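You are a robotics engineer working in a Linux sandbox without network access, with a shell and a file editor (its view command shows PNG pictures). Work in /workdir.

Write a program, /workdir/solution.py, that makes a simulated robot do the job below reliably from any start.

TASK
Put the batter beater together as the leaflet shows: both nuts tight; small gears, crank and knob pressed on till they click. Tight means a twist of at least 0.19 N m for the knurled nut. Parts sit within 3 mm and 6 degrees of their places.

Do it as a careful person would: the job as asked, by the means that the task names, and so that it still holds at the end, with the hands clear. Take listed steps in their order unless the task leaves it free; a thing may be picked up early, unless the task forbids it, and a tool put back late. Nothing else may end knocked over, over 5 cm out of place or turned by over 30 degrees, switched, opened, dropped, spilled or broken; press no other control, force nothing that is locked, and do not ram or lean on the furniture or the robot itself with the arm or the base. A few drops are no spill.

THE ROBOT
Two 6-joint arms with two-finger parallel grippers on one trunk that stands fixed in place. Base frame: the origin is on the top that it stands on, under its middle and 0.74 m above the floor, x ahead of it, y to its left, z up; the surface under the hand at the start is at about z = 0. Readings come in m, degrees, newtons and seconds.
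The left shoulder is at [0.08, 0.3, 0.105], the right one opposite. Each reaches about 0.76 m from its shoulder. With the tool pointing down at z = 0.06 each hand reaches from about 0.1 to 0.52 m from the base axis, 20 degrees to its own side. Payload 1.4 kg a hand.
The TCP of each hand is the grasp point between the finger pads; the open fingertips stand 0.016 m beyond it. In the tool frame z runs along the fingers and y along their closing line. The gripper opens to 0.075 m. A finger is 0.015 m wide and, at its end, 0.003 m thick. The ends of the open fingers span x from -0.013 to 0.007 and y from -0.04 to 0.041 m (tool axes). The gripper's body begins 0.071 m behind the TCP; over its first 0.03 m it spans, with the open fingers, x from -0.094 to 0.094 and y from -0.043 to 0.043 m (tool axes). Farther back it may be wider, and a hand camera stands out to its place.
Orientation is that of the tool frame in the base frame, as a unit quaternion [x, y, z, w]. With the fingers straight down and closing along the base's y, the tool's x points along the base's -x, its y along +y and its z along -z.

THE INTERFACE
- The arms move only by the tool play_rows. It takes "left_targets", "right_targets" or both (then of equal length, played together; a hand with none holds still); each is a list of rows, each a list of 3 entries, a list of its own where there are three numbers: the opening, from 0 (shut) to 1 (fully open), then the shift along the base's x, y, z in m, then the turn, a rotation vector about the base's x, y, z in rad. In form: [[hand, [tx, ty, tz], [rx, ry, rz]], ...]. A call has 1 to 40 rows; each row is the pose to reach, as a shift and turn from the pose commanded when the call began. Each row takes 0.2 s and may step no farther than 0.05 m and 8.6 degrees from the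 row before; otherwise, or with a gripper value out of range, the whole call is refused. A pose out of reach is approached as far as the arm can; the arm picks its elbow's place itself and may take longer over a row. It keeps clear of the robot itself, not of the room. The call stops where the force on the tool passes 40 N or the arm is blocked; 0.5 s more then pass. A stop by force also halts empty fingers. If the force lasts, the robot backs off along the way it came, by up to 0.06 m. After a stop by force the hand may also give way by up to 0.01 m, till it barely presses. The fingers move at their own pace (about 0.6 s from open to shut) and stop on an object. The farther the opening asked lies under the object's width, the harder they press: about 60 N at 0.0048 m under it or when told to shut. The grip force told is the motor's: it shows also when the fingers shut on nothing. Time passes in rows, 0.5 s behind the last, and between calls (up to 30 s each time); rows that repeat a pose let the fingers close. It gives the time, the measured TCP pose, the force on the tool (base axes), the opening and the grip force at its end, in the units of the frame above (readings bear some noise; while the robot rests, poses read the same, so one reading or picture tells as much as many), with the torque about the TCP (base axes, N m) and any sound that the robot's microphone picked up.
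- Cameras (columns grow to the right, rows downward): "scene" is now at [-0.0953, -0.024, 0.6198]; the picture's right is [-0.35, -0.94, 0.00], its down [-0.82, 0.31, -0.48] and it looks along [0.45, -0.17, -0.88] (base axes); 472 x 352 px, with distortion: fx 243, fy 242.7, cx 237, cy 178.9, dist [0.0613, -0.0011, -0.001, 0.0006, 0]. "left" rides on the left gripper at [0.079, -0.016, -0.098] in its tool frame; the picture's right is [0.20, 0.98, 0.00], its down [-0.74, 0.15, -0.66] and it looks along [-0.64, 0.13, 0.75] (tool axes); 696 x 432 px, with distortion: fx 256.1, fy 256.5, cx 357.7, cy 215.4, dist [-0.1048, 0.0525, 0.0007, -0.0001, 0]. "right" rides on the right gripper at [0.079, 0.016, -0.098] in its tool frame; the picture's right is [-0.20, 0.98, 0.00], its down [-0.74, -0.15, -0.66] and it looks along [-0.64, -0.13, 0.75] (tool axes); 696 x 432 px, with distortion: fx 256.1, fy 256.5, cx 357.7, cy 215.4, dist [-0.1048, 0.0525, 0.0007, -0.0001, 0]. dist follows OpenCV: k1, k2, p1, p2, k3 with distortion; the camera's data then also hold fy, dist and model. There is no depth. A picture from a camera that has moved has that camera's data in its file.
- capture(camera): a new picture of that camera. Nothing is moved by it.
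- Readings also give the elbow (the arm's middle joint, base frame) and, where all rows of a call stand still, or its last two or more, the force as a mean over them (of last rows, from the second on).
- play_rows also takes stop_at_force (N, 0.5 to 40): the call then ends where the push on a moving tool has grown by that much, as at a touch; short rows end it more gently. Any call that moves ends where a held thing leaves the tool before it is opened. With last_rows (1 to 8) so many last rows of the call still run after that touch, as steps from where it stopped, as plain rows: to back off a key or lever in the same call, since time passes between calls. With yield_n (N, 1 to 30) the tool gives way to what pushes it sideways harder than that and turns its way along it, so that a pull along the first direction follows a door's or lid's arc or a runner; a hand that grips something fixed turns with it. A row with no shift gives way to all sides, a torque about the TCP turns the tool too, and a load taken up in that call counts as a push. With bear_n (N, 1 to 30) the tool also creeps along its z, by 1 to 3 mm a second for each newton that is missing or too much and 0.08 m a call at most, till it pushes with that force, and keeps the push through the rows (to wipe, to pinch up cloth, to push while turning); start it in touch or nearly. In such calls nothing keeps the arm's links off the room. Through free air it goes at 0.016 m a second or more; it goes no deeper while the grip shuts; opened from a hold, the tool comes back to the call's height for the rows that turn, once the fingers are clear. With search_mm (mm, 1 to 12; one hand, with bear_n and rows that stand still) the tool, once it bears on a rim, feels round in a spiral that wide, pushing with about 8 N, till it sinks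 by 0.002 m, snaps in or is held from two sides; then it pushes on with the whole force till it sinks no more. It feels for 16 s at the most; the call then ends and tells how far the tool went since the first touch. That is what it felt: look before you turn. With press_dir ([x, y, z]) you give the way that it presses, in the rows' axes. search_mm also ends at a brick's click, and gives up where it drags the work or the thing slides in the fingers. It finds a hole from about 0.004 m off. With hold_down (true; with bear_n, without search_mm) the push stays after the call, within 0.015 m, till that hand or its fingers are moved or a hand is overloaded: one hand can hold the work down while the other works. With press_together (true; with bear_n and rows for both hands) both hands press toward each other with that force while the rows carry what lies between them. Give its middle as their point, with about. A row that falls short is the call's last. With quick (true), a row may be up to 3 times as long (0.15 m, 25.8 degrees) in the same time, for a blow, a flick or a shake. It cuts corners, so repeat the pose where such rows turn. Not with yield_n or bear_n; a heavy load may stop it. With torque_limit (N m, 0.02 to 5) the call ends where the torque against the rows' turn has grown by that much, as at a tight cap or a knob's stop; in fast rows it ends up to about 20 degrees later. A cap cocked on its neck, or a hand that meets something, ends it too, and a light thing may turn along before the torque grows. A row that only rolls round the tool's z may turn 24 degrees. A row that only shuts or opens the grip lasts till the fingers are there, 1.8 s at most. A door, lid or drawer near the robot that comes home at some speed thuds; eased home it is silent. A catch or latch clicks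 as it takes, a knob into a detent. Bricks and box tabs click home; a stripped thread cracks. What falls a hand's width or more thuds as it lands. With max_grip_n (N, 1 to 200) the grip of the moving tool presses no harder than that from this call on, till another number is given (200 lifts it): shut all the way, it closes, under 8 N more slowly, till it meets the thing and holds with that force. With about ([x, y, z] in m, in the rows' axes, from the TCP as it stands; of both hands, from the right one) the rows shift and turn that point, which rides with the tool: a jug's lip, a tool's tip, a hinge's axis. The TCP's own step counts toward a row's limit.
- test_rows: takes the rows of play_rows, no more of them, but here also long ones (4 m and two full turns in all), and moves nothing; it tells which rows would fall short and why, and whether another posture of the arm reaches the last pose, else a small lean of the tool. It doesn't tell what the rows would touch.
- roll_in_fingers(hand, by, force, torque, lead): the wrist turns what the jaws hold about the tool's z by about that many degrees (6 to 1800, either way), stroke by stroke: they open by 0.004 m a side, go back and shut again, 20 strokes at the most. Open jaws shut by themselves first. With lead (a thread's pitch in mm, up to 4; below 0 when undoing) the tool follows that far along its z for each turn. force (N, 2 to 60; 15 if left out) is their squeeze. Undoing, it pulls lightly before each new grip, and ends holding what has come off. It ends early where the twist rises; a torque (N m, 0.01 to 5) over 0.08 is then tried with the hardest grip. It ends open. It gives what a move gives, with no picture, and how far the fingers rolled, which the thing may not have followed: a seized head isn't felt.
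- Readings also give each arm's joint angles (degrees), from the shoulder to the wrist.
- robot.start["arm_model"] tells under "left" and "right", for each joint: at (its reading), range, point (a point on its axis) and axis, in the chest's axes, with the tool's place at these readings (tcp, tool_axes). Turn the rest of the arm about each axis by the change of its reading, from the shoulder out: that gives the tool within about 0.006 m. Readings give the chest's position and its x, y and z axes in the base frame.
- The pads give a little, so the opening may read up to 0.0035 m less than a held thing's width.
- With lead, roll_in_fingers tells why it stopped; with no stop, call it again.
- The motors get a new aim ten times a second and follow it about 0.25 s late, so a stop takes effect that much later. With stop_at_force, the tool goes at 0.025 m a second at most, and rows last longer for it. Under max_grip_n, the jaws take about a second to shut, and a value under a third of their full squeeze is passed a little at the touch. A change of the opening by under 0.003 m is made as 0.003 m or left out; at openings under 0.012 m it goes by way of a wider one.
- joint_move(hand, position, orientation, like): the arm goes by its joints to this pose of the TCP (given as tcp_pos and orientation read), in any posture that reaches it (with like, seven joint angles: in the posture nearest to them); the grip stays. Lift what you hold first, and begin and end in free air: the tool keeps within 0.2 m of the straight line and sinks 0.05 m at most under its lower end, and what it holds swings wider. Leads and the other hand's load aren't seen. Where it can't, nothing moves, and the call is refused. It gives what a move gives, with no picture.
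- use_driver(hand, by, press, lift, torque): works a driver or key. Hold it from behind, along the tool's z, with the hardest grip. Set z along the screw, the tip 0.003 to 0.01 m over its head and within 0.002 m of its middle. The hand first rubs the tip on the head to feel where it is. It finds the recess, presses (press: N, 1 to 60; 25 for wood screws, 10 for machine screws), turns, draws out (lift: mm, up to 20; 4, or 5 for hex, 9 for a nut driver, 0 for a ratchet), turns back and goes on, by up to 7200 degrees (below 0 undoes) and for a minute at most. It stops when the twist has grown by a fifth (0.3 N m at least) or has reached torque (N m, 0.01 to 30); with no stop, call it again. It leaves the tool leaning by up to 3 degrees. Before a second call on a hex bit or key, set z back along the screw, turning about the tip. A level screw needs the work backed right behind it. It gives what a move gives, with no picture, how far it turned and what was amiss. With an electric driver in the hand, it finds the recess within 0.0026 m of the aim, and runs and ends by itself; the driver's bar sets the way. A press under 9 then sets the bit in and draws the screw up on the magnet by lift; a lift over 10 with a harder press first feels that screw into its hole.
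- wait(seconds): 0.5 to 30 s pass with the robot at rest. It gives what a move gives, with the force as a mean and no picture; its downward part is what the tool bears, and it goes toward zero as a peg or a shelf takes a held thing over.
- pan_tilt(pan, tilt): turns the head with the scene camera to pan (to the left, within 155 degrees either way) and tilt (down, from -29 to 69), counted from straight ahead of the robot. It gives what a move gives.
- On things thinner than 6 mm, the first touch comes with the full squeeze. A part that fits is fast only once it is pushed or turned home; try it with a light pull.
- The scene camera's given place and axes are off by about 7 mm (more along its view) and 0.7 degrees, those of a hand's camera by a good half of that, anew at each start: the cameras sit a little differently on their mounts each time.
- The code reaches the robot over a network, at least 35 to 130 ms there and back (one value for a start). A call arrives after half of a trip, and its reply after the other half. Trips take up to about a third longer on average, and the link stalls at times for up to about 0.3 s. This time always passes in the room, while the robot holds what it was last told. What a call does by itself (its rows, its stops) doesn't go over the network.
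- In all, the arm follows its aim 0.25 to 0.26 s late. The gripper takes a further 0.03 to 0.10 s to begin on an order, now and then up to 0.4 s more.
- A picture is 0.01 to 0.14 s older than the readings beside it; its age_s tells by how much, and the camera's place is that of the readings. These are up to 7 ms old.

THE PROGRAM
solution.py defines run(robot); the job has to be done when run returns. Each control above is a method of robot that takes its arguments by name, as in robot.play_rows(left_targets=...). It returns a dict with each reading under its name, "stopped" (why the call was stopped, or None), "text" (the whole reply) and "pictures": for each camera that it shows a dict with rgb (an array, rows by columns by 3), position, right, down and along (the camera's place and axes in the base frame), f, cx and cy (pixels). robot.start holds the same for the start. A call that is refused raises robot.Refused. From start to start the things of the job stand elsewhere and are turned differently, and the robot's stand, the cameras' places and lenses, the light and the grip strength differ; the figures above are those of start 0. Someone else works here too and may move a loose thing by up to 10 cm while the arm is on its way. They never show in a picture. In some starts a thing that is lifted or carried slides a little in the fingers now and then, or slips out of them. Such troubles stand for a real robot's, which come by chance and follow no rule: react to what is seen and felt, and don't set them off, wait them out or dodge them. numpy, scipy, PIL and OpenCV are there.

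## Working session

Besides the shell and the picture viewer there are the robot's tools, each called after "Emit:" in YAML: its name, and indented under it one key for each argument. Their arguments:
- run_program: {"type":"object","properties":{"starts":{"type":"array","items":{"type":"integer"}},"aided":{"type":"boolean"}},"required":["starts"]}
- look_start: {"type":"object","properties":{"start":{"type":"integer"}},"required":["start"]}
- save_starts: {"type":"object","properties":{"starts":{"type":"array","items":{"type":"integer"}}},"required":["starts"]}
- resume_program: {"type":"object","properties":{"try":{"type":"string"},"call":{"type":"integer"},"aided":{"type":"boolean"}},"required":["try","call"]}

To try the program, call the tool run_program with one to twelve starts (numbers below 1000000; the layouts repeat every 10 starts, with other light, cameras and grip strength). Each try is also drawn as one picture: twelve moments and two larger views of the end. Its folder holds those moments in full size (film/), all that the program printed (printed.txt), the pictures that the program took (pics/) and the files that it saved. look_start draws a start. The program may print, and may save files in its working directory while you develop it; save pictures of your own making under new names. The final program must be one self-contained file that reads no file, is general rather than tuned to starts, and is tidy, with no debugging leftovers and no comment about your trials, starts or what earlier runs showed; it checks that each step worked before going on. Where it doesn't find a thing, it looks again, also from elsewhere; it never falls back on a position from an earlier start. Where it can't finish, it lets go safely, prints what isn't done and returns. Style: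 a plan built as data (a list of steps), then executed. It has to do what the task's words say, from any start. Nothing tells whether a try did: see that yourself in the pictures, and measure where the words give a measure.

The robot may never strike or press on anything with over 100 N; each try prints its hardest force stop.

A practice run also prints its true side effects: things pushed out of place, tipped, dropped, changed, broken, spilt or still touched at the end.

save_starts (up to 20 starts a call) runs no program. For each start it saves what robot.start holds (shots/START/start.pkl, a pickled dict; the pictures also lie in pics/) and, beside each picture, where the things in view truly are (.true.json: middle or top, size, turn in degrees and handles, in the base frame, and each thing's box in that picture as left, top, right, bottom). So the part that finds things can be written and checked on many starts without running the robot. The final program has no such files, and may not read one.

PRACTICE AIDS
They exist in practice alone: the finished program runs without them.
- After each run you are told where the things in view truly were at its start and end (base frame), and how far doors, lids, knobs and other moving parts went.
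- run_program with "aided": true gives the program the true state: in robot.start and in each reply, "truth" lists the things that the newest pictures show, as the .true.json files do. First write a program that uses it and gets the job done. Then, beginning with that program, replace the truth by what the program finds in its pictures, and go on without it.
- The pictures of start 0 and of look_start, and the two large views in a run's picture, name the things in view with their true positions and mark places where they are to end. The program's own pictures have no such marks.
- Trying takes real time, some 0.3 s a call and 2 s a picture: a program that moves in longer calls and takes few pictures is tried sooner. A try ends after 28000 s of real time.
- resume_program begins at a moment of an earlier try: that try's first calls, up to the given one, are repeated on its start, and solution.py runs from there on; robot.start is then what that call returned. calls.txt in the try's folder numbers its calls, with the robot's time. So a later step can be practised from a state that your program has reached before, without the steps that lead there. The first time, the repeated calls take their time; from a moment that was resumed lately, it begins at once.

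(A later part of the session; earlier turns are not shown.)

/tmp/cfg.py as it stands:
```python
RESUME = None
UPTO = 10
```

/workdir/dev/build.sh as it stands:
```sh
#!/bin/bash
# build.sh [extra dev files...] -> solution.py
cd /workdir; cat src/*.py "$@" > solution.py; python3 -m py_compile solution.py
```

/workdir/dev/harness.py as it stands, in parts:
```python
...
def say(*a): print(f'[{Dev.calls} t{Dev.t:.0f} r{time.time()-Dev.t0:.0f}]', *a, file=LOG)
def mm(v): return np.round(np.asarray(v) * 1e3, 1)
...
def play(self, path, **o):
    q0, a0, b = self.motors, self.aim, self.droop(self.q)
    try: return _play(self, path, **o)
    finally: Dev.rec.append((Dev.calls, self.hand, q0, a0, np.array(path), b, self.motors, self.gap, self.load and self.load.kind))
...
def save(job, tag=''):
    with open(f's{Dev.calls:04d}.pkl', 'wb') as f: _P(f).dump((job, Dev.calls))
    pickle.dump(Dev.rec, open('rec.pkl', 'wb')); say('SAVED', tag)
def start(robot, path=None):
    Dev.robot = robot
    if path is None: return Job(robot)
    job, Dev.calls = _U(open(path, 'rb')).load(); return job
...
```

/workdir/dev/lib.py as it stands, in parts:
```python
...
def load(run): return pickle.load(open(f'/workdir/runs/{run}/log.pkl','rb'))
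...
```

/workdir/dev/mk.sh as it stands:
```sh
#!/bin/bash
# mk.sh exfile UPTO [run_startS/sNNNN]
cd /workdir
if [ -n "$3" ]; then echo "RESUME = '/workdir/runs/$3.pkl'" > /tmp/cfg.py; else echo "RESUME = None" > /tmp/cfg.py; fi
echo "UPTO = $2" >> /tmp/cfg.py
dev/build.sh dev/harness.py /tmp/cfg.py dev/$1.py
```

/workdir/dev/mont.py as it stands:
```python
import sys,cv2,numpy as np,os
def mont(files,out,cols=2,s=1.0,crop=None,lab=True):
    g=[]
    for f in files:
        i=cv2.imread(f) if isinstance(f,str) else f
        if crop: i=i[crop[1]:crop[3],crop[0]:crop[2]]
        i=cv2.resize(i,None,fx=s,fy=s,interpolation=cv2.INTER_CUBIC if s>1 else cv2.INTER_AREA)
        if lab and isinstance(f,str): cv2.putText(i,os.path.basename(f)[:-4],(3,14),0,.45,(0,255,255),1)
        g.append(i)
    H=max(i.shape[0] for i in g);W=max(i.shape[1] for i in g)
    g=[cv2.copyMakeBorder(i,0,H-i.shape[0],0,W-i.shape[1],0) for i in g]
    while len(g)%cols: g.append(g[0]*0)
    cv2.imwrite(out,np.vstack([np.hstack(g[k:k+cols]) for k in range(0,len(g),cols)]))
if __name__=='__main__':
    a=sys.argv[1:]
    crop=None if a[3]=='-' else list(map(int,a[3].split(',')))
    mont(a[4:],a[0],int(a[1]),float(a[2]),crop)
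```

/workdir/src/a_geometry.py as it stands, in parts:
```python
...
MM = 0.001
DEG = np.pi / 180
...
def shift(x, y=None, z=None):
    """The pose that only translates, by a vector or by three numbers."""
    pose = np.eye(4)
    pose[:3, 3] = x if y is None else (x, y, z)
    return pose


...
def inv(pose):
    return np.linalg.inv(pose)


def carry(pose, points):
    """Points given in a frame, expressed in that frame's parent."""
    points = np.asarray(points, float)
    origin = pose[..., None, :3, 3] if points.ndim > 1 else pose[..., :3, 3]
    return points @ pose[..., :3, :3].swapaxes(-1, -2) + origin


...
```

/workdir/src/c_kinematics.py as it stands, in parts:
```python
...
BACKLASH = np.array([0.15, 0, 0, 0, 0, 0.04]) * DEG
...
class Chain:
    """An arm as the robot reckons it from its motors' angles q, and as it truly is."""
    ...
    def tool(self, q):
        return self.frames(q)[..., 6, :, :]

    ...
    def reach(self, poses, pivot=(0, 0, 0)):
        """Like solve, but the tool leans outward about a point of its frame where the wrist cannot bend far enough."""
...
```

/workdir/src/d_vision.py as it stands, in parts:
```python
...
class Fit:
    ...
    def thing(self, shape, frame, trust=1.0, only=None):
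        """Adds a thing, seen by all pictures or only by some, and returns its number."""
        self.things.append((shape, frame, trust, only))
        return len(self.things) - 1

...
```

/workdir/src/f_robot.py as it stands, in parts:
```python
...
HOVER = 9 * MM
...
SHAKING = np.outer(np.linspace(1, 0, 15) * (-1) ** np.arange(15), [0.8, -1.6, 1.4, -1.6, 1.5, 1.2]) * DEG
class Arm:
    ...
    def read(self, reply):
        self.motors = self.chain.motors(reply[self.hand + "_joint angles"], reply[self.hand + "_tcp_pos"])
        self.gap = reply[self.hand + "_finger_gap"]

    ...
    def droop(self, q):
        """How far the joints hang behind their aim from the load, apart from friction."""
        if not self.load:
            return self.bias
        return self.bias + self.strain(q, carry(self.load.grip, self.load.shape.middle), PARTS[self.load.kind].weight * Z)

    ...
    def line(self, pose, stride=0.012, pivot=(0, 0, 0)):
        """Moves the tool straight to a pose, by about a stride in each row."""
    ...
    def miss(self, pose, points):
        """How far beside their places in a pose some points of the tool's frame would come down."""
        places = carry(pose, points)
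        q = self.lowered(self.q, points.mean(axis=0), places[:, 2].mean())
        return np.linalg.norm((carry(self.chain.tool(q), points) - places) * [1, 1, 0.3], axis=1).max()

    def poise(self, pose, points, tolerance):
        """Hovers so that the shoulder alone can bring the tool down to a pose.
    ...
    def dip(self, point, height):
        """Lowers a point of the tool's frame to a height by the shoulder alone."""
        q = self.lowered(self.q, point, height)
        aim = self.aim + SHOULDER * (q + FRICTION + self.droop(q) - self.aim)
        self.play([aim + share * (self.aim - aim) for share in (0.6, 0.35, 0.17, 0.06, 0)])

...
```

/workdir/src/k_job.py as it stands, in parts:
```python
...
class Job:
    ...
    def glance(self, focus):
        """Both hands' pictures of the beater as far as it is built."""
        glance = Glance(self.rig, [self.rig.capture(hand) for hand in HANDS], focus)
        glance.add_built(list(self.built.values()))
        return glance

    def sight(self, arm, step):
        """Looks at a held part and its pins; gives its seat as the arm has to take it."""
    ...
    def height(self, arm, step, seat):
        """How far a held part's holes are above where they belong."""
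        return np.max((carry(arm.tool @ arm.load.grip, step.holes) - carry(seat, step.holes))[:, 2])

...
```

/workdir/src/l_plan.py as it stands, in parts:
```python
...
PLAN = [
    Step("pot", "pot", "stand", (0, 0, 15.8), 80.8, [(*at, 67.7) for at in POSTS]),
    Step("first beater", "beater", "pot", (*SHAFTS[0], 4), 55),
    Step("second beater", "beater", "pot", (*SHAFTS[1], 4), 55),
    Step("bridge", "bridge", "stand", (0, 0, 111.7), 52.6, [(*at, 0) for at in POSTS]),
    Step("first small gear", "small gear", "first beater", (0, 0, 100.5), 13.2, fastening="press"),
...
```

```bash
cd /workdir; tail -12 runs/015_start2/log.txt | cut -c1-160; echo; sed -n '/STEP bridge/,$p' runs/015_start0/log.txt | cut -c1-170 | grep -v '^    \|^  File' | head -70
```

```text
    if step.name not in job.built: say('STEP', step.name); job.attempt(step); save(job, step.name)
                                                           ~~~~~~~~~~~^^^^^^
  File "solution.py", line 1983, in attempt
    arm = self.fetch(step)
  File "solution.py", line 1921, in fetch
    way, thing = min(((plan_carry(self.room, thing, self.seat(step), step.travel, step.fastening), thing)
                 ~~~^^^^^^^^^^^^^^^^^^^^^^^^^^^^^^^^^^^^^^^^^^^^^^^^^^^^^^^^^^^^^^^^^^^^^^^^^^^^^^^^^^^^^
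                      for thing in things), key=lambda option: option[0].cost)
                      ^^^^^^^^^^^^^^^^^^^^^^^^^^^^^^^^^^^^^^^^^^^^^^^^^^^^^^^^
ValueError: min() iterable argument is empty

[52 t80 r146] SAVED 

[135 t281 r339] STEP bridge
[136 t286 r343] TAKE bridge left p40 w44.0 at [424.6 104.   28.2] up 1.00
[139 t291 r348]   glance bridge 1.30 moved [-0.6  0.6  0.1] [ 0.   0.1 -0.2] cams l[ 0.   0.  -0.8] | 
[141 t296 r351]   poise 1x miss 3.1 -> 1.0 h [8.] bias [ 0.1  -0.04 -0.08  0.14  0.04  0.  ]
[142 t297 r352]   dip left 1.6 dq [ 0.11  0.85  0.1   0.1   0.01 -0.  ]
[143 t298 r353]   took gap 43.7 off [1.1 0.  1.2] [ 0.2  0.  -0.2]
[145 t300 r356]   glance bridge 1.06 moved [-1.3 -0.  -1.1] [-0.1 -0.2  0.1] cams l[0. 0. 0.] | 
[149 t308 r367]   glance bridge 0.89 moved [ 0.   0.1 -0. ] [ 0.1  0.1 -0.2] cams l[-1.4 -0.7 -1.5] r[0.8 0.3 2.7] | sta0.98 pot1.37 bea0.75 bea0.53
[153 t324 r385]   poise 4x miss 6.1 -> 0.6 h [8.  9.7] bias [-0.12 -0.44 -0.07 -0.6  -0.36  0.07]
[155 t324 r387]   glance bridge 0.86 moved [0.1 0.  0.1] [-0.1 -0.1  0. ] cams l[-1.4 -0.6 -1.5] r[0.7 0.5 2.1] | sta1.03 pot1.31 bea0.62 bea0.52
[156 t328 r392]   poise 1x miss 1.1 -> 0.4 h [6.4 7.9] bias [-0.13 -0.51 -0.19 -0.49 -0.44 -0.05]
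[158 t328 r394]   glance bridge 0.83 moved [0. 0. 0.] [-0.  0.  0.] cams l[-0.4  0.1 -1.7] r[0.5 0.2 2.5] | sta1.03 pot1.24 bea0.64 bea0.53
[160 t336 r403]   poise 2x miss 1.5 -> 0.4 h [10.7 13.1] bias [-0.06 -0.51 -0.09 -0.72 -0.26  0.03]
[162 t336 r405]   glance bridge 0.78 moved [-0.1 -0.1 -0.1] [ 0.1 -0.1 -0. ] cams l[ 0.4  0.1 -1.9] r[0.5 0.2 2.6] | sta1.02 pot1.25 bea0.62 bea0.55
[163 t338 r408]   dip left 7.6 dq [ 0.03  1.28  0.24 -0.26 -0.11 -0.02]
[163 t338 r408]   height 52.5 of 52.6 [-1.   0.4 52.2] [-0.1  0.2 -0.1]
[166 t339 r411]   glance bridge 0.85 moved [0.1 0.1 0.2] [-0.1  0.1  0.1] cams l[-1.3 -0.7 -1.1] r[0.6 0.4 2.3] | sta0.89 pot1.37 bea0.55 bea0.52
[170 t354 r425]   poise 4x miss 4.9 -> 0.4 h [ 8.4 10.2] bias [-0.07 -0.4   0.01 -0.76 -0.32 -0.02]
[172 t354 r427]   glance bridge 0.83 moved [-0.  0. -0.] [ 0. -0.  0.] cams l[-0.3  0.3 -1.5] r[ 0.5 -0.   2.3] | sta1.07 pot1.22 bea0.68 bea0.53
[174 t362 r435]   poise 2x miss 1.8 -> 0.6 h [7.1 8.9] bias [-0.04 -0.29 -0.23 -0.62 -0.36  0.05]
[176 t362 r437]   glance bridge 0.83 moved [0. 0. 0.] [-0.  0.  0.] cams l[-0.2 -0.1 -1.7] r[0.5 0.2 2.2] | sta1.03 pot1.21 bea0.66 bea0.44
[177 t364 r440]   dip left 7.3 dq [ 0.09  0.89  0.16 -0.33 -0.04  0.36]
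[177 t364 r440]   height 52.2 of 52.6 [-0.7  0.5 51.9] [ 0.1  0.2 -0.1]
[180 t365 r443]   glance bridge 0.84 moved [-0. -0. -0.] [ 0.1  0.1 -0. ] cams l[ 0.5  0.  -1.4] r[0.4 0.1 2.2] | sta1.02 pot1.26 bea0.69 bea0.51
[181 t370 r447]   poise 1x miss 2.4 -> 0.1 h [7.1 8.7] bias [-0.03 -0.51  0.02 -0.84 -0.32  0.05]
[183 t370 r449]   glance bridge 0.87 moved [-0.1 -0.1 -0.1] [ 0.  -0.1  0. ] cams l[-2.1 -0.8 -1.4] r[0.6 0.6 1.8] | sta1.03 pot1.34 bea0.69 bea0.50
[184 t374 r454]   poise 1x miss 4.8 -> 0.5 h [ 8.3 10.3] bias [-0.03 -0.4  -0.12 -0.7  -0.39  0.04]
[186 t374 r456]   glance bridge 0.79 moved [0.  0.1 0.1] [-0.  0. -0.] cams l[ 0.1  0.3 -1.7] r[0.4 0.2 2.1] | sta1.04 pot1.29 bea0.73 bea0.49
[187 t378 r461]   poise 1x miss 2.9 -> 0.5 h [5.7 7. ] bias [-0.04 -0.5  -0.28 -0.63 -0.42  0.06]
[189 t378 r463]   glance bridge 0.87 moved [-0.  -0.  -0.1] [ 0. -0.  0.] cams l[-1.5 -0.7 -1.3] r[0.5 0.6 1.8] | sta1.01 pot1.36 bea0.71 bea0.47
[190 t382 r468]   poise 1x miss 3.6 -> 0.3 h [ 8.2 10.2] bias [-0.02 -0.62 -0.06 -0.77 -0.37  0.04]
[191 t384 r470]   dip left 5.7 dq [-0.1   1.5  -0.29  0.16 -0.13 -0.  ]
[191 t384 r470]   height 50.3 of 52.6 [ 0.   1.1 50.3] [-0.4 -0.  -0.1]
[194 t385 r473]   glance bridge 0.80 moved [-0.2 -0.1 -0.2] [ 0.2 -0.1 -0. ] cams l[-1.8 -0.7 -1.7] r[0.6 0.6 2.1] | sta0.94 pot1.35 bea0.69 bea0.55
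[198 t400 r488]   poise 4x miss 3.2 -> 1.2 h [7.3 8.9] bias [-0.01 -0.52 -0.02 -0.73 -0.43  0.09]
[200 t400 r490]   glance bridge 0.85 moved [0.2 0.1 0.2] [-0.2  0.2  0. ] cams l[-1.7 -0.6 -1.3] r[0.6 0.7 1.5] | sta1.03 pot1.35 bea0.65 bea0.54
[201 t404 r494]   poise 1x miss 1.3 -> 0.5 h [ 9.7 12.2] bias [ 0.02 -0.61  0.37 -1.   -0.33  0.12]
[203 t404 r496]   glance bridge 0.78 moved [0. 0. 0.] [-0.  0.  0.] cams l[-0.1  0.1 -2.2] r[0.4 0.3 1.9] | sta0.99 pot1.26 bea0.67 bea0.48
[207 t419 r511]   poise 4x miss 1.9 -> 1.8 h [7.5 9.6] bias [-0.13 -0.68  0.2  -0.94 -0.4   0.03]
[209 t419 r513]   glance bridge 0.81 moved [0.1 0.1 0.1] [-0.1  0.1  0. ] cams l[-0.9 -0.1 -1.7] r[0.4 0.2 1.8] | sta0.98 pot1.24 bea0.67 bea0.51
[210 t422 r516]   dip left 7.0 dq [-0.12  1.33 -0.28  0.06 -0.33 -0.06]
[210 t422 r516]   height 51.9 of 52.6 [-0.2  0.5 51.6] [-0.2  0.2 -0. ]
[213 t423 r519]   glance bridge 0.78 moved [-0.2 -0.1 -0.3] [ 0.2 -0.2 -0. ] cams l[-1.5 -0.  -1.7] r[0.5 0.4 1.1] | sta0.83 pot1.23 bea0.66 bea0.51
[217 t438 r534]   poise 4x miss 2.4 -> 0.9 h [7.1 9.6] bias [-0.05 -0.46  0.36 -0.87 -0.35  0.04]
[219 t438 r536]   glance bridge 0.83 moved [0.2 0.  0.2] [-0.1  0.2  0.1] cams l[-1.8 -0.9 -1.6] r[0.5 0.7 1.5] | sta1.07 pot1.34 bea0.66 bea0.47
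[223 t453 r551]   poise 4x miss 3.4 -> 0.4 h [8.3 9.8] bias [-0.06 -0.52  0.09 -0.88 -0.38 -0.04]
[225 t453 r553]   glance bridge 0.83 moved [0.  0.1 0. ] [-0.  0. -0.] cams l[-0.6 -0.  -2.2] r[0.4 0.3 1.6] | sta1.05 pot1.20 bea0.64 bea0.52
[227 t461 r560]   poise 2x miss 2.2 -> 0.6 h [ 8.4 10.8] bias [-0.17 -0.45 -0.01 -0.79 -0.4   0.01]
[229 t461 r562]   glance bridge 0.78 moved [-0. -0. -0.] [ 0. -0.  0.] cams l[-0.1  0.2 -2. ] r[0.3 0.2 1.6] | sta1.01 pot1.23 bea0.65 bea0.51
[230 t463 r565]   dip left 6.3 dq [-0.02  1.38 -0.19  0.17 -0.08 -0.01]
[230 t463 r565]   height 50.9 of 52.6 [-0.6  0.1 50.9] [-0.2  0.  -0. ]
[231 t464 r566] Traceback (most recent call last):
<run_path>.Trouble: the bridge does not go onto its pins

[231 t464 r566] SAVED 
```

```bash
cd /workdir; sed -n '/STEP first small/,/STEP second small/p;/STEP drive/,/STEP first sl/p' runs/015_start1/log.txt | cut -c1-190 | cut -d']' -f2- | sed 's/|.*//' ; grep CHECK runs/015_start1/log.txt | cut -c1-150
```

```text
 STEP first small gear
 TAKE small gear right p10 w14.8 at [148.3 -35.6   9. ] up 1.00
   glance small gear 1.05 moved [-0.2  0.6 -0. ] [-0.1  0.8  0. ] cams r[ 0.1 -0.   0.2] 
   poise 2x miss 4.0 -> 0.8 h [9.1] bias [-0.16 -0.08  0.01 -0.06  0.07  0.03]
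   dip left 0.6 dq [-0.    1.84  0.04 -0.05 -0.   -0.  ]
   took gap 13.3 off [-0.4  0.   0.7] [-0.   0.1  0.1]
   glance small gear 0.75 moved [-1.3 -0.1 -1.3] [-0.9  4.2  0.3] cams r[0. 0. 0.] 
   glance small gear 0.58 moved [-0.3  0.1  0.4] [-0.7 -2.2  0.1] cams l[-0.2 -0.5 -0.8] r[0.2 0.  0.3] 
   poise 2x miss 3.6 -> 0.5 h [7.6] bias [-0.07 -0.01 -0.09 -0.1  -0.08 -0.06]
   glance small gear 0.58 moved [-0.1  0.2  0. ] [-1.3  0.6 -0.1] cams l[-0.3 -0.1 -0.7] r[-0.1 -0.1  0.3] 
   poise 1x miss 1.8 -> 0.5 h [9.2] bias [-0.03 -0.03 -0.06 -0.11 -0.08  0.02]
   glance small gear 0.58 moved [-0.1 -0.1  0.3] [-0.1  0.3  0.3] cams l[-0.6 -0.4 -0.8] r[ 0.1 -0.2  0.4] 
   poise 4x miss 1.0 -> 0.7 h [8.7] bias [-0.1  -0.09 -0.03 -0.11 -0.07 -0.03]
   glance small gear 0.61 moved [-0.  -0.  -0.1] [0.1 0.9 0. ] cams l[-0.8 -0.3 -0.7] r[ 0.3 -0.3  0.1] 
   poise 1x miss 1.6 -> 0.3 h [8.5] bias [-0.11 -0.14 -0.05 -0.12 -0.06  0.  ]
   dip left 0.5 dq [-0.17  2.77  0.04  0.03 -0.11 -0.  ]
   height 5.7 of 13.2 [0.5 0.2 5.7] [-1.1 -0.7 -0.1]
   push [-0. -0. -6.] () moved [-1.1  0.2 -3.7] F [0.6, 0.6, 1.7] M [-0.02, -0.01, 0.01]
   push [ -0.  -0. -12.] () moved [-0.4  1.3 -0.9] F [2.0, 1.4, 9.6] M [0.0, 0.01, 0.02]
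 TEXT play_rows heard: snap
   push [ -0.  -0. -18.] () moved [-0.   0.3 -0.8] F [-0.1, 0.7, 17.4] M [0.02, 0.02, 0.03]
 TEXT play_rows 
   push [ -0.  -0. -24.] () moved [ 0.4 -0.4  0.1] F [-1.4, -0.8, 20.6] M [0.07, -0.02, 0.02]
   push [ -0.  -0. -30.] () moved [-1.5  0.3 -3.9] F [0.3, -1.2, 25.4] M [0.08, -0.04, -0.01]
   push [ -0.  -0. -36.] () moved [ 0.7  0.7 -0.6] F [-0.2, -0.9, 32.9] M [0.05, -0.09, 0.02]
   height -4.0 of 13.2 [-2.1 -1.7 -4. ] [-2.8 -1.4  0.3]
   push [-0. -0. -2.] () moved [-0.1 -1.3  3.6] F [-2.6, -2.1, 1.9] M [0.02, 0.03, 0.03]
   glance small gear 0.95 moved [0.  0.7 0. ] [ 0.1 -0.3 -0. ] cams l[-0.9 -0.6 -1. ] r[ 0.1 -0.2  0.2] 
 CHECK first small gear [0.  0.7 0. ] [ 0.1 -0.3 -0. ] bridge[318, -69, 123]y-88.0t3 gear[321, -102, 130]y-87.0t0
 SAVED first small gear
 STEP second small gear
 STEP drive gear
 TAKE drive gear right p20 w17.8 at [ 483.3 -146.9   22.5] up 1.00
   glance drive gear 1.32 moved [-0.7  0.1  0. ] [ 0.4 -0.1  0. ] cams r[ 0.  -0.2 -0.4] 
   poise 3x miss 3.4 -> 0.8 h [10.1] bias [-0.04 -0.08 -0.08 -0.18  0.02 -0.02]
   dip left 2.0 dq [ 0.06  1.06  0.06 -0.26  0.03 -0.  ]
   took gap 16.9 off [ 1.5 -0.   1.5] [-0.1  0.2  0.1]
   glance drive gear 1.02 moved [-0.8  0.2  0.1] [0.  0.2 0.2] cams r[0. 0. 0.] 
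   glance drive gear 0.96 moved [ 0.3 -0.3 -0.7] [ 1.  -1.4 -0.4] cams l[-1.2  0.1 -0.2] r[ 0.4 -0.4  0.2] 
   poise 3x miss 1.5 -> 0.5 h [7.6] bias [-0.16 -0.27 -0.11 -0.34  0.02  0.07]
   glance drive gear 1.05 moved [ 0.4  0.3 -0.4] [-0.7  1.1  0.4] cams l[-0.7 -0.2  0.2] r[0.4 0.3 0.1] 
   poise 3x miss 1.3 -> 0.4 h [9.3] bias [-0.07 -0.35 -0.18 -0.44  0.17  0.06]
   glance drive gear 1.05 moved [ 0.2  0.1 -0.3] [ 0.2 -0.5  0. ] cams l[-0.6 -0.3  0.1] r[ 0.   0.4 -0.2] 
   dip left 3.6 dq [ 0.19  2.43 -0.24  0.12  0.09  0.06]
   height 10.1 of 14.5 [-1.1  0.3 10.1] [-0.1 -0.2  0. ]
   height 10.4 of 14.5 [-1.1  1.  10.3] [ 1.5  1.2 -0.1]
   push [-0. -0. -2.] () moved [-0.6 -0.4 -0.8] F [0.0, 0.0, -0.7] M [0.0, -0.05, -0.01]
   glance drive gear 1.19 moved [-0.1  0.   6.1] [1.3 8.3 0. ] cams l[-0.4 -0.1 -0.2] r[-0.2 -0.1  0.2] 
 CHECK drive gear [-0.1  0.   6.1] [1.3 8.3 0. ] bridge[319, -69, 123]y-88.0t1 gear[319, -72, 147]y-78.0t9 gear[318, -37, 130]y43.0t0 gear[321, -102, 130]y-87.0t0
 SAVED drive gear
 STEP first sleeve
[93 t207 r249] CHECK pot [ 0.1 -0.9  0.1] [-0.2  0.1  0.2] pot[319, -69, 59]y-87.0t0
[125 t282 r335] CHECK first beater [-0.2  0.6  0.6] [ 0.1 -0.2 -0. ] stand[319, -69, 82]y-88.0t0 beater[321, -102, 77]y24.0t0 beater[490, -480, 57]y-9
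[157 t352 r409] CHECK second beater [-0.8  0.1 -0.1] [-0.2  0.3  0. ] stand[319, -69, 82]y-88.0t0 beater[321, -102, 77]y24.0t0 beater[318, -37, 77]y-2
[206 t455 r523] CHECK bridge [-0.1 -0.  -0.2] [ 0.9 -0.1 -0. ] bridge[319, -69, 123]y-88.0t1
[247 t535 r620] CHECK first small gear [0.  0.7 0. ] [ 0.1 -0.3 -0. ] bridge[318, -69, 123]y-88.0t3 gear[321, -102, 130]y-87.0t0
[279 t598 r684] CHECK second small gear [-0.   0.5 -0.1] [ 1.  -0.7  0. ] bridge[319, -69, 123]y-88.0t3 gear[318, -37, 130]y43.0t0 gear[321, -102, 130
[312 t668 r750] CHECK drive gear [-0.1  0.   6.1] [1.3 8.3 0. ] bridge[319, -69, 123]y-88.0t1 gear[319, -72, 147]y-78.0t9 gear[318, -37, 130]y43.0t0 g
[348 t742 r826] CHECK first sleeve [-0.2 -0.  -0.5] [ 0.4 -0.3  0. ] sleeve[323, -161, 130]y121.0t1
[373 t786 r876] CHECK second sleeve [ 0.7  0.  -0.2] [ 1.2 -0.5 -0. ] sleeve[315, 22, 130]y-24.0t1 sleeve[323, -161, 130]y121.0t1
```

```bash
cd /workdir; cat > dev/an13.py <<'EOF'
exec(open('/workdir/dev/lib.py').read())
import re
np.set_printoptions(precision=2,suppress=True,linewidth=250)
run,hand,lo,hi=sys.argv[1],sys.argv[2],int(sys.argv[3]),int(sys.argv[4])
R=pickle.load(open(f'runs/{run}/rec.pkl','rb'));ch=Chain(hand);out=[]
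for l in open(f'runs/{run}/log.txt'):
    m=re.match(r'\[(\d+) .*glance.* '+hand[0]+r'\[([^\]]*)\]',l)
    if not m or not lo<=int(m[1])<=hi: continue
    c=int(m[1]);d=np.array(m[2].split(),float)*MM
    r=[r for r in R if r[0]<=c and r[1]==hand][-1]
    aim,mot=r[4][-1],r[6];cam=(ch.tool(mot)@ch.mount)[:3,3]-ch.base[:3,3];t=np.cross(Z,cam)
    lag=(aim-mot)[0];corr=d@t/(t@t)-BACKLASH[0]*np.tanh(lag/(.2*DEG))
    out.append((c,len(r[4]),lag/DEG,corr/DEG,mot[0]/DEG,mot[0]/DEG+corr/DEG,aim[0]/DEG))
for o in out: print(np.array(o))
EOF
python3 dev/an13.py 015_start0 left 149 230
```

```text
[149.     2.     0.06  -0.24 -74.33 -74.57 -74.27]
[155.    15.    -0.02  -0.19 -73.75 -73.94 -73.77]
[158.    15.    -0.08   0.   -73.61 -73.61 -73.69]
[162.    15.    -0.01   0.07 -73.8  -73.73 -73.81]
[166.     2.     0.02  -0.2  -73.82 -74.02 -73.8 ]
[172.    15.    -0.06   0.01 -73.58 -73.57 -73.64]
[176.    15.    -0.02  -0.01 -73.72 -73.73 -73.75]
[180.     2.     0.08   0.01 -73.83 -73.82 -73.75]
[183.    15.    -0.01  -0.29 -73.9  -74.19 -73.91]
[186.    15.    -0.01   0.03 -73.47 -73.45 -73.49]
[189.    15.    -0.02  -0.2  -73.79 -73.99 -73.81]
[194.     2.     0.24  -0.38 -73.38 -73.77 -73.14]
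[200.    15.     0.02  -0.25 -73.54 -73.8  -73.53]
[203.    15.     0.02  -0.03 -73.6  -73.62 -73.57]
[209.    15.    -0.16  -0.02 -73.69 -73.71 -73.85]
[213.     2.     0.24  -0.32 -73.6  -73.92 -73.36]
[219.    15.    -0.03  -0.24 -73.62 -73.87 -73.65]
[225.    15.    -0.07  -0.03 -73.49 -73.52 -73.56]
[229.    15.    -0.11   0.07 -73.74 -73.67 -73.85]
```

```bash
cd /workdir; ls runs/015_start1/*.jpg | sed 's/.*\///' | tr '\n' ' ' | cut -c1-1500; sed -n '/STEP cover/,$p' runs/015_start1/log.txt | grep -E "height|dip|took" | cut -c1-150; grep -E "^\[" runs/015_start1/log.txt | sed -n '/SAVED drive/,$p' | grep -E "TEXT|STEP" | head; python3 - <<'EOF'
import cv2,numpy as np
r='/workdir/runs/015_start1/'
import glob
f=[sorted(glob.glob(r+'g*'+k+'.jpg')) for k in('smallgear','drivegear')]
ims=[cv2.imread(x) for x in (f[0][3],f[0][6],f[1][-2],f[1][-1])]
ims=[np.pad(i,((0,0),(0,840-i.shape[1]),(0,0))) for i in ims]
cv2.imwrite('/workdir/v/m.png',np.vstack([np.hstack(ims[:2]),np.hstack(ims[2:])]))
EOF
```

```text
g0055_pot.jpg g0061_pot.jpg g0065_pot.jpg g0071_pot.jpg g0077_pot.jpg g0083_pot.jpg g0093_pot.jpg g0097_beater.jpg g0105_beater.jpg g0109_beater.jpg g0115_beater.jpg g0118_beater.jpg g0125_beater.jpg g0129_beater.jpg g0135_beater.jpg g0139_beater.jpg g0144_beater.jpg g0150_beater.jpg g0157_beater.jpg g0161_bridge.jpg g0169_bridge.jpg g0173_bridge.jpg g0179_bridge.jpg g0185_bridge.jpg g0189_bridge.jpg g0195_bridge.jpg g0199_bridge.jpg g0206_bridge.jpg g0210_smallgear.jpg g0217_smallgear.jpg g0221_smallgear.jpg g0225_smallgear.jpg g0228_smallgear.jpg g0234_smallgear.jpg g0247_smallgear.jpg g0251_smallgear.jpg g0258_smallgear.jpg g0262_smallgear.jpg g0267_smallgear.jpg g0279_smallgear.jpg g0283_drivegear.jpg g0291_drivegear.jpg g0295_drivegear.jpg g0300_drivegear.jpg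 g0305_drivegear.jpg g0312_drivegear.jpg g0316_sleeve.jpg g0324_sleeve.jpg g0328_sleeve.jpg g0334_sleeve.jpg g0338_sleeve.jpg g0341_sleeve.jpg g0348_sleeve.jpg g0352_sleeve.jpg g0359_sleeve.jpg g0363_sleeve.jpg g0366_sleeve.jpg g0373_sleeve.jpg g0377_cover.jpg g0384_cover.jpg g0388_cover.jpg g0394_cover.jpg g0400_cover.jpg g0404_cover.jpg g0410_cover.jpg g0413_cover.jpg g0417_cover.jpg g0420_cover.jpg g0425_cover.jpg g0429_cover.jpg g0434_cover.jpg g0438_cover.jpg g0444_cover.jpg 
[381 t806 r889]   dip left 1.7 dq [-0.04  0.65  0.33 -0.31  0.01 -0.  ]
[382 t808 r890]   took gap 49.4 off [0.7 0.1 1.5] [ 0.4 -0.  -0.1]
[401 t852 r947]   dip left 6.3 dq [ 0.11  1.71 -0.4   0.04  0.07  0.11]
[401 t852 r947]   height 22.2 of 23.8 [ 0.7  1.5 22.1] [ 0.2 -0.   0.3]
[414 t876 r976]   dip left 6.4 dq [ 0.05  1.53 -0.08 -0.17 -0.04  0.11]
[414 t876 r976]   height 22.2 of 23.8 [ 1.1  1.2 22.2] [ 0.2 -0.   0.2]
[426 t896 r1003]   dip left 6.5 dq [-0.03  1.22 -0.06 -0.26  0.05  0.03]
[426 t896 r1003]   height 22.5 of 23.8 [ 1.7  0.4 22.2] [ 0.1 -0.2  0. ]
[435 t911 r1024]   dip left 6.8 dq [ 0.08  1.46 -0.13 -0.16  0.18  0.06]
[435 t911 r1024]   height 22.7 of 23.8 [ 1.2  0.9 22.6] [-0.1 -0.  -0.1]
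[445 t930 r1047]   dip left 6.8 dq [-0.05  1.28 -0.03 -0.15  0.07  0.02]
[445 t930 r1047]   height 22.8 of 23.8 [ 0.8  0.6 22.6] [-0.  -0.1  0. ]
[312 t668 r750] STEP first sleeve
[348 t742 r826] STEP second sleeve
[373 t786 r876] STEP cover
```

View /workdir/v/m.png

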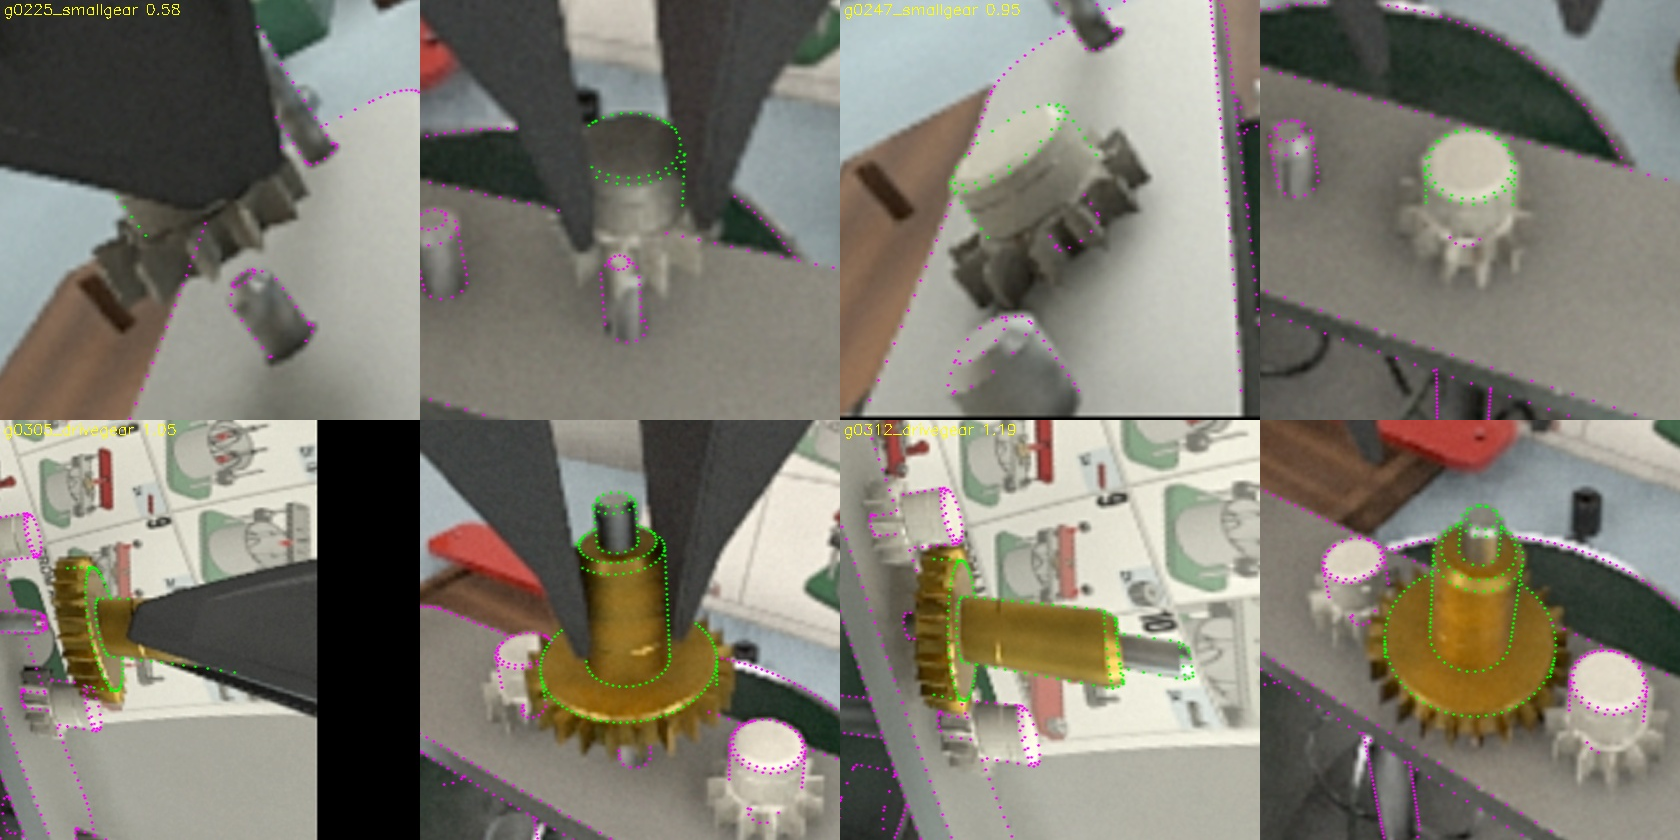

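```bash
cd /workdir; python3 - <<'EOF'
import cv2,numpy as np
f=['015_start1/g0400_cover','015_start1/g0444_cover','015_start0/g0162_bridge','015_start0/g0176_bridge']
ims=[cv2.imread('/workdir/runs/'+x+'.jpg') for x in f]
cv2.imwrite('/workdir/v/m.png',np.vstack([np.hstack(ims[:2]),np.hstack(ims[2:])]))
EOF
sed -n '/STEP bridge/,/STEP first small/p' runs/015_start1/log.txt | grep -E "height|dip|took" | cut -c1-150;  sed -n '/STEP pot/,/STEP bridge/p' runs/015_start[01]/log.txt | grep -E "height|STEP" | cut -c1-150;  sed -n '/STEP first sleeve/,/STEP cover/p' runs/015_start1/log.txt | grep -E "height|STEP" | cut -c1-150
```

```text
[166 t379 r428]   dip left -0.1 dq [-0.1   1.25  0.07 -0.04  0.09 -0.24]
[167 t380 r429]   took gap 43.7 off [ 0.8 -0.  -0.5] [ 0.   0.  -0.2]
[186 t422 r482]   dip left 4.3 dq [ 0.06  1.72 -0.5   0.4  -0.07  0.06]
[186 t422 r482]   height 49.6 of 52.6 [-0.7  1.  48.9] [-0.1  0.5  0.1]
[200 t448 r514]   dip left 3.3 dq [ 0.14  1.33  0.07 -0.07 -0.    0.07]
[200 t448 r514]   height 48.1 of 52.6 [ 0.5  0.8 47.9] [-0.   0.1  0.1]
[201 t451 r518]   height 1.3 of 52.6 [0.7 0.1 1. ] [ 0.4 -0.2  0. ]
[52 t81 r131] STEP pot
[78 t167 r204]   height 74.1 of 80.8 [-2.3 -1.  73.3] [-0.7 -0.5  0.2]
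[79 t171 r209]   height 2.6 of 80.8 [-0.6 -0.1  2. ] [0.2 0.3 0. ]
[84 t175 r215] STEP first beater
[103 t222 r269]   height 46.2 of 55.0 [ 1.5  0.2 46.2] [ 1.6 -0.8  0.4]
[104 t225 r272]   height 1.6 of 55.0 [-0.1 -0.5  1.6] [-0.4  0.1 -0.2]
[109 t228 r276] STEP second beater
[129 t274 r330]   height 44.8 of 55.0 [ 0.8 -0.2 44.8] [ 3.1 -2.  -0.7]
[130 t276 r334]   height 1.1 of 55.0 [-0.5 -0.6  1.1] [-0.7  0.2  0.2]
[135 t281 r339] STEP bridge
[52 t81 r131] STEP pot
[87 t200 r238]   height 74.5 of 80.8 [ 0.1 -0.8 73.7] [-0.7 -0.5  0.2]
[88 t204 r243]   height 2.5 of 80.8 [-1.4  0.7  1.9] [-0.   0.4 -0.2]
[93 t207 r249] STEP first beater
[119 t276 r325]   height 49.5 of 55.0 [-0.6  0.2 49.5] [-0.4 -0.1  0.1]
[120 t278 r329]   height 0.8 of 55.0 [-0.3  1.5  0.8] [ 0.2  0.3 -0.1]
[125 t282 r335] STEP second beater
[151 t345 r400]   height 48.3 of 55.0 [ 0.4  0.3 48.3] [-0.4 -0.7  0.1]
[152 t348 r404]   height 1.0 of 55.0 [-2.3  0.5  1. ] [ 0.4 -0.   0.2]
[157 t352 r409] STEP bridge
[312 t668 r750] STEP first sleeve
[342 t736 r816]   height 37.6 of 44.6 [ 0.3  1.2 37.6] [-1.2 -0.8 -0.1]
[343 t738 r820]   height 0.8 of 44.6 [0.6 0.9 0.8] [0.4 0.1 0.1]
[348 t742 r826] STEP second sleeve
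[367 t780 r865]   height 38.4 of 44.6 [-1.   2.  38.4] [-0.1  1.2  0.4]
[368 t782 r868]   height 1.3 of 44.6 [ 1.6 -1.1  1.3] [ 0.7 -0.1 -0.3]
[373 t786 r876] STEP cover
```

View /workdir/v/m.png

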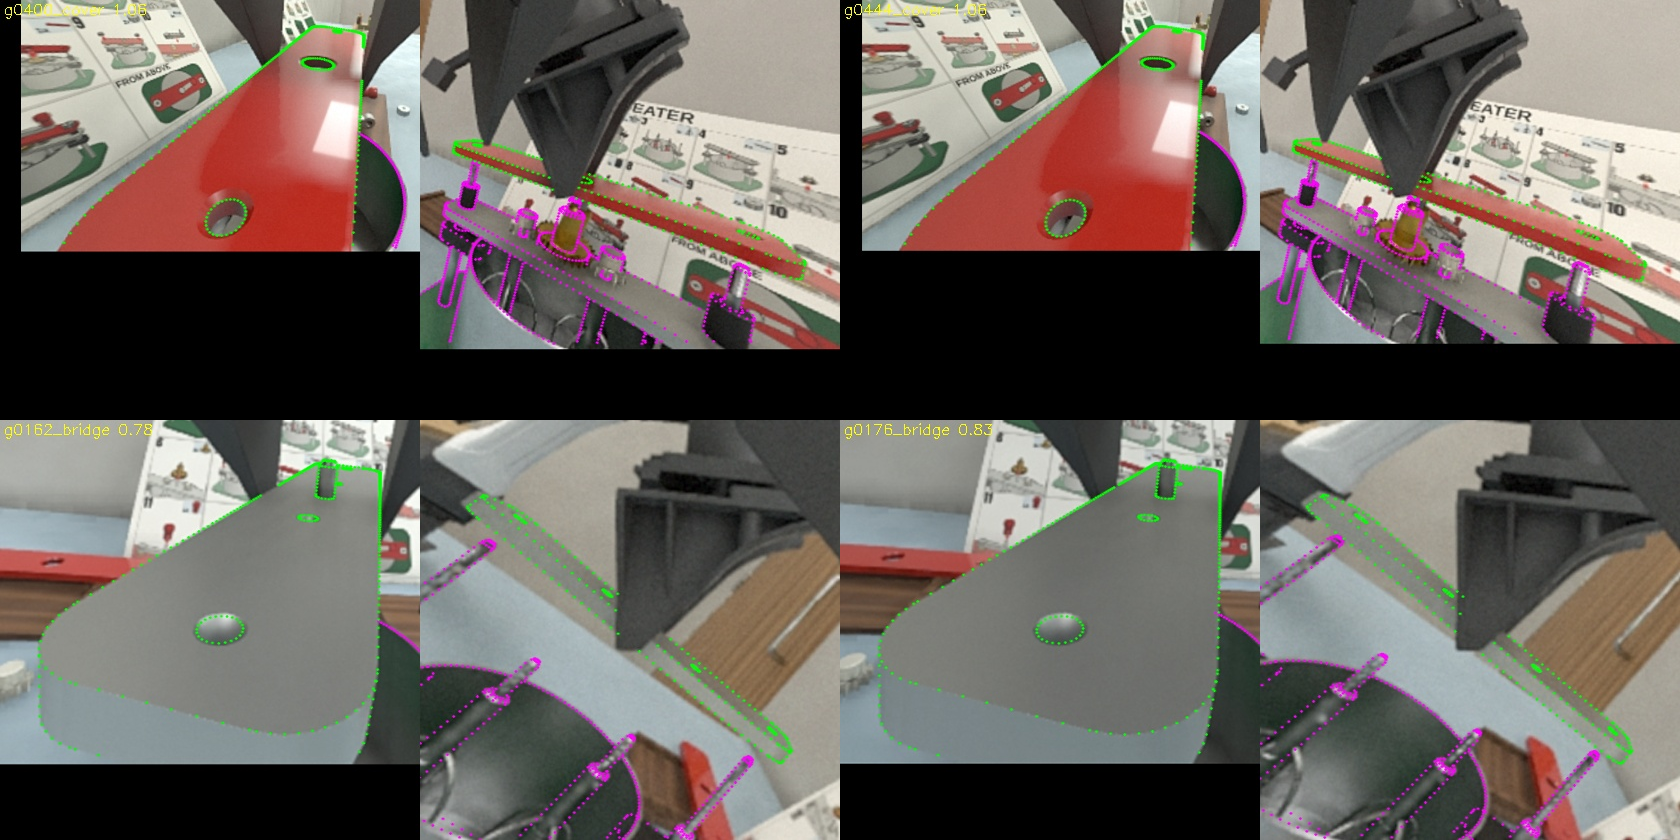

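```bash
cd /workdir; cat > dev/ex11.py <<'EOF'
def run(robot):
    job = start(robot, RESUME)
    try:
        step = PLAN[UPTO]; arm = next(a for a in job.rig.arms.values() if a.load); thing = arm.load
        for trial in range(5):
            entry = shift((step.travel - 1 * MM) * Z)
            for look in range(3):
                seat = job.sight(arm, step)
                pose, holes = entry @ seat @ inv(thing.grip), carry(thing.grip, step.holes)
                if look and arm.miss(pose, holes) < 1.2 * MM: break
                if look < 2: arm.poise(pose, holes, 0.8 * MM)
            say('MISS', mm(arm.miss(pose, holes)))
            arm.dip(holes.mean(axis=0), carry(seat, step.holes.mean(axis=0))[2] + step.travel - 7 * MM)
            h = job.height(arm, step, seat)
            for k in range(3):
                q = arm.chain.reach(shift((step.travel - (7 + 2 * k) * MM) * Z) @ seat @ inv(thing.grip), holes.mean(axis=0))
                arm.play(q + arm.droop(q) + SHAKING * (1, 1.3, 1.6)[k] * [1.3, .6, .7, 1, 1, 1])
                h = job.height(arm, step, seat)
                if h < step.travel - 4 * MM: break
            if h < step.travel - 4 * MM:
                s2 = job.sight(arm, step); say('IN, seen'); job.height(arm, step, s2)
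            arm.line(shift((step.travel + 1.5 * HOVER) * Z) @ seat @ inv(thing.grip), pivot=holes.mean(axis=0))
    except Exception:
        say(traceback.format_exc()); save(job); print('failed')
EOF
dev/mk.sh ex11 3 015_start0/s0231
```

```text
(no output)
```

Emit:
resume_program:
  try: "015_start0"
  call: 231
  aided: true

```text
start 0: the program ran to its end; ended at 546 s after 58 calls; force stops 0; side effects: bb bridge is still touched; picture: runs/016_start0/film.png
truly, at the start (base frame, m): beater stand middle [0.264, -0.14, 0.082], turned -18.0 degrees; beating pot middle [0.246, 0.104, 0.043], turned -92.0 degrees; gear bridge middle [0.432, 0.105, 0.029], turned -90.0 degrees; drive gear middle [0.395, -0.526, 0.023], turned -6.0 degrees; gear cover middle [0.508, 0.105, 0.021], turned -90.0 degrees; wire beater middle [0.314, -0.292, 0.065], turned 141.0 degrees; spacer sleeve middle [0.175, -0.394, 0.011], turned -179.0 degrees; wire beater middle [0.491, -0.085, 0.057], turned 42.0 degrees; spacer sleeve middle [0.242, -0.447, 0.019], turned 54.0 degrees; crank arm middle [0.282, -0.569, 0.009], turned 34.0 degrees; crank knob middle [0.503, -0.505, 0.012], turned -98.0 degrees; small gear middle [0.36, 0.044, 0.009], turned 173.0 degrees; knurled nut middle [0.417, -0.375, 0.014], turned -174.0 degrees; small gear middle [0.189, -0.276, 0.009], turned 15.0 degrees; knurled nut middle [0.545, -0.412, 0.006], turned -141.0 degrees; short divider middle [0.288, -0.652, 0.051], turned 0.0 degrees
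truly, at the end (base frame, m): beater stand middle [0.264, -0.14, 0.082], turned -18.0 degrees; beating pot middle [0.263, -0.14, 0.059], turned -18.0 degrees; gear bridge middle [0.263, -0.142, 0.192], turned -18.0 degrees; drive gear middle [0.395, -0.526, 0.023], turned -6.0 degrees; gear cover middle [0.508, 0.105, 0.021], turned -90.0 degrees; wire beater middle [0.233, -0.131, 0.077], turned -162.0 degrees; spacer sleeve middle [0.175, -0.394, 0.011], turned -179.0 degrees; wire beater middle [0.294, -0.15, 0.077], turned 68.0 degrees; spacer sleeve middle [0.242, -0.447, 0.019], turned 54.0 degrees; crank arm middle [0.282, -0.569, 0.009], turned 34.0 degrees; crank knob middle [0.503, -0.505, 0.012], turned -98.0 degrees; small gear middle [0.36, 0.044, 0.009], turned 173.0 degrees; knurled nut middle [0.417, -0.375, 0.014], turned -174.0 degrees; small gear middle [0.189, -0.276, 0.009], turned 15.0 degrees; knurled nut middle [0.545, -0.412, 0.006], turned -141.0 degrees; beater parts board middle [0.373, -0.368, 0.018], turned -90.0 degrees
```

```bash
cd /workdir; grep -E "MISS|height|IN|Trou|Err" runs/016_start0/log.txt | cut -c1-150; dev/mk.sh ex11 9 015_start1/s0446
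```

```text
[239 t473 r426] MISS 1.8
[240 t475 r429]   height 52.8 of 52.6 [ 0.7  2.4 52.8] [-0.3 -0.  -0.2]
[241 t479 r436]   height 54.5 of 52.6 [ 0.5  2.2 53.4] [ 1.   0.6 -0.3]
[242 t482 r440]   height 52.9 of 52.6 [-0.1  0.5 51.8] [ 0.6  0.7 -0.1]
[243 t486 r446]   height 41.7 of 52.6 [-0.2 -1.7 41.7] [-0.3  0.  -0. ]
[245 t486 r448] IN, seen
[245 t486 r448]   height 42.6 of 52.6 [-0.3  0.1 41.8] [-0.  -0.5 -0.6]
[251 t492 r460] MISS 1.0
[252 t494 r463]   height 52.9 of 52.6 [ 0.3  2.5 52.7] [0.1 0.1 0.1]
[253 t498 r469]   height 51.1 of 52.6 [ 0.3 -0.4 50.5] [ 0.2  0.4 -0.1]
[254 t502 r475]   height 46.6 of 52.6 [-0.1 -1.1 46.2] [-0.2  0.3  0. ]
[256 t502 r478] IN, seen
[256 t502 r478]   height 45.5 of 52.6 [ 0.3 -0.4 45.4] [-0.4 -0.  -0.1]
[262 t508 r489] MISS 1.1
[263 t510 r492]   height 51.3 of 52.6 [ 0.8  0.  51.3] [-0.1 -0.   0.1]
[264 t514 r497]   height 45.8 of 52.6 [-0.1 -2.1 45.3] [-0.5  0.3  0.2]
[266 t514 r498] IN, seen
[266 t514 r498]   height 45.1 of 52.6 [ 0.8 -0.5 45. ] [-0.5  0.1  0. ]
[272 t520 r508] MISS 0.4
[273 t522 r509]   height 51.0 of 52.6 [ 0.1  0.2 50.9] [-0.3 -0.1  0.2]
[274 t525 r514]   height 47.4 of 52.6 [ 0.  -1.9 47. ] [-0.   0.3  0.1]
[276 t525 r516] IN, seen
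[276 t525 r516]   height 47.6 of 52.6 [ 0.7 -1.1 47. ] [-0.1  0.4 -0.1]
[283 t535 r528] MISS 0.8
[284 t537 r531]   height 52.3 of 52.6 [-1.5 -0.3 51.9] [0.1 0.2 0. ]
[285 t540 r535]   height 49.5 of 52.6 [ 0.3 -1.4 48.7] [-0.3  0.5 -0.1]
[286 t544 r539]   height 44.6 of 52.6 [-0.5 -1.9 44.1] [-0.1  0.3 -0.1]
[288 t544 r541] IN, seen
[288 t544 r541]   height 44.4 of 52.6 [-0.5 -2.5 43.8] [-0.2  0.4 -0.7]
```

Emit:
resume_program:
  try: "015_start1"
  call: 446
  aided: true

```text
start 1: the program ran to its end; ended at 1035 s after 61 calls; force stops 0; side effects: bb cover is still touched; picture: runs/017_start1/film.png
truly, at the start (base frame, m): beater stand middle [0.319, -0.069, 0.082], turned -88.0 degrees; beating pot middle [0.271, 0.236, 0.043], turned -119.0 degrees; gear bridge middle [0.432, 0.155, 0.029], turned -90.0 degrees; drive gear middle [0.488, -0.143, 0.023], turned -82.0 degrees; gear cover middle [0.508, 0.155, 0.021], turned -90.0 degrees; wire beater middle [0.359, -0.479, 0.057], turned -35.0 degrees; spacer sleeve middle [0.496, -0.01, 0.011], turned -13.0 degrees; wire beater middle [0.49, -0.48, 0.057], turned -90.0 degrees; spacer sleeve middle [0.461, -0.022, 0.011], turned 178.0 degrees; crank arm middle [0.299, -0.283, 0.017], turned 18.0 degrees; crank knob middle [0.273, -0.392, 0.02], turned 3.0 degrees; small gear middle [0.193, -0.224, 0.009], turned 82.0 degrees; knurled nut middle [0.431, -0.487, 0.006], turned 161.0 degrees; small gear middle [0.154, -0.032, 0.009], turned -40.0 degrees; knurled nut middle [0.202, -0.364, 0.006], turned 43.0 degrees; short divider middle [0.288, -0.602, 0.051], turned 0.0 degrees
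truly, at the end (base frame, m): beater stand middle [0.319, -0.069, 0.082], turned -88.0 degrees; beating pot middle [0.319, -0.069, 0.059], turned -87.0 degrees; gear bridge middle [0.319, -0.069, 0.123], turned -88.0 degrees; drive gear middle [0.318, -0.069, 0.142], turned -84.0 degrees; gear cover middle [0.319, -0.068, 0.184], turned -88.0 degrees; wire beater middle [0.321, -0.102, 0.077], turned 22.0 degrees; spacer sleeve middle [0.315, 0.023, 0.13], turned -24.0 degrees; wire beater middle [0.318, -0.037, 0.077], turned -27.0 degrees; spacer sleeve middle [0.323, -0.161, 0.13], turned 121.0 degrees; crank arm middle [0.299, -0.283, 0.017], turned 18.0 degrees; crank knob middle [0.273, -0.392, 0.02], turned 3.0 degrees; small gear middle [0.318, -0.036, 0.13], turned 42.0 degrees; small gear middle [0.32, -0.102, 0.13], turned -86.0 degrees; knurled nut middle [0.202, -0.364, 0.006], turned 43.0 degrees; plate rest middle [0.47, 0.155, 0.009], turned -90.0 degrees; beater parts board middle [0.373, -0.318, 0.018], turned -90.0 degrees
```

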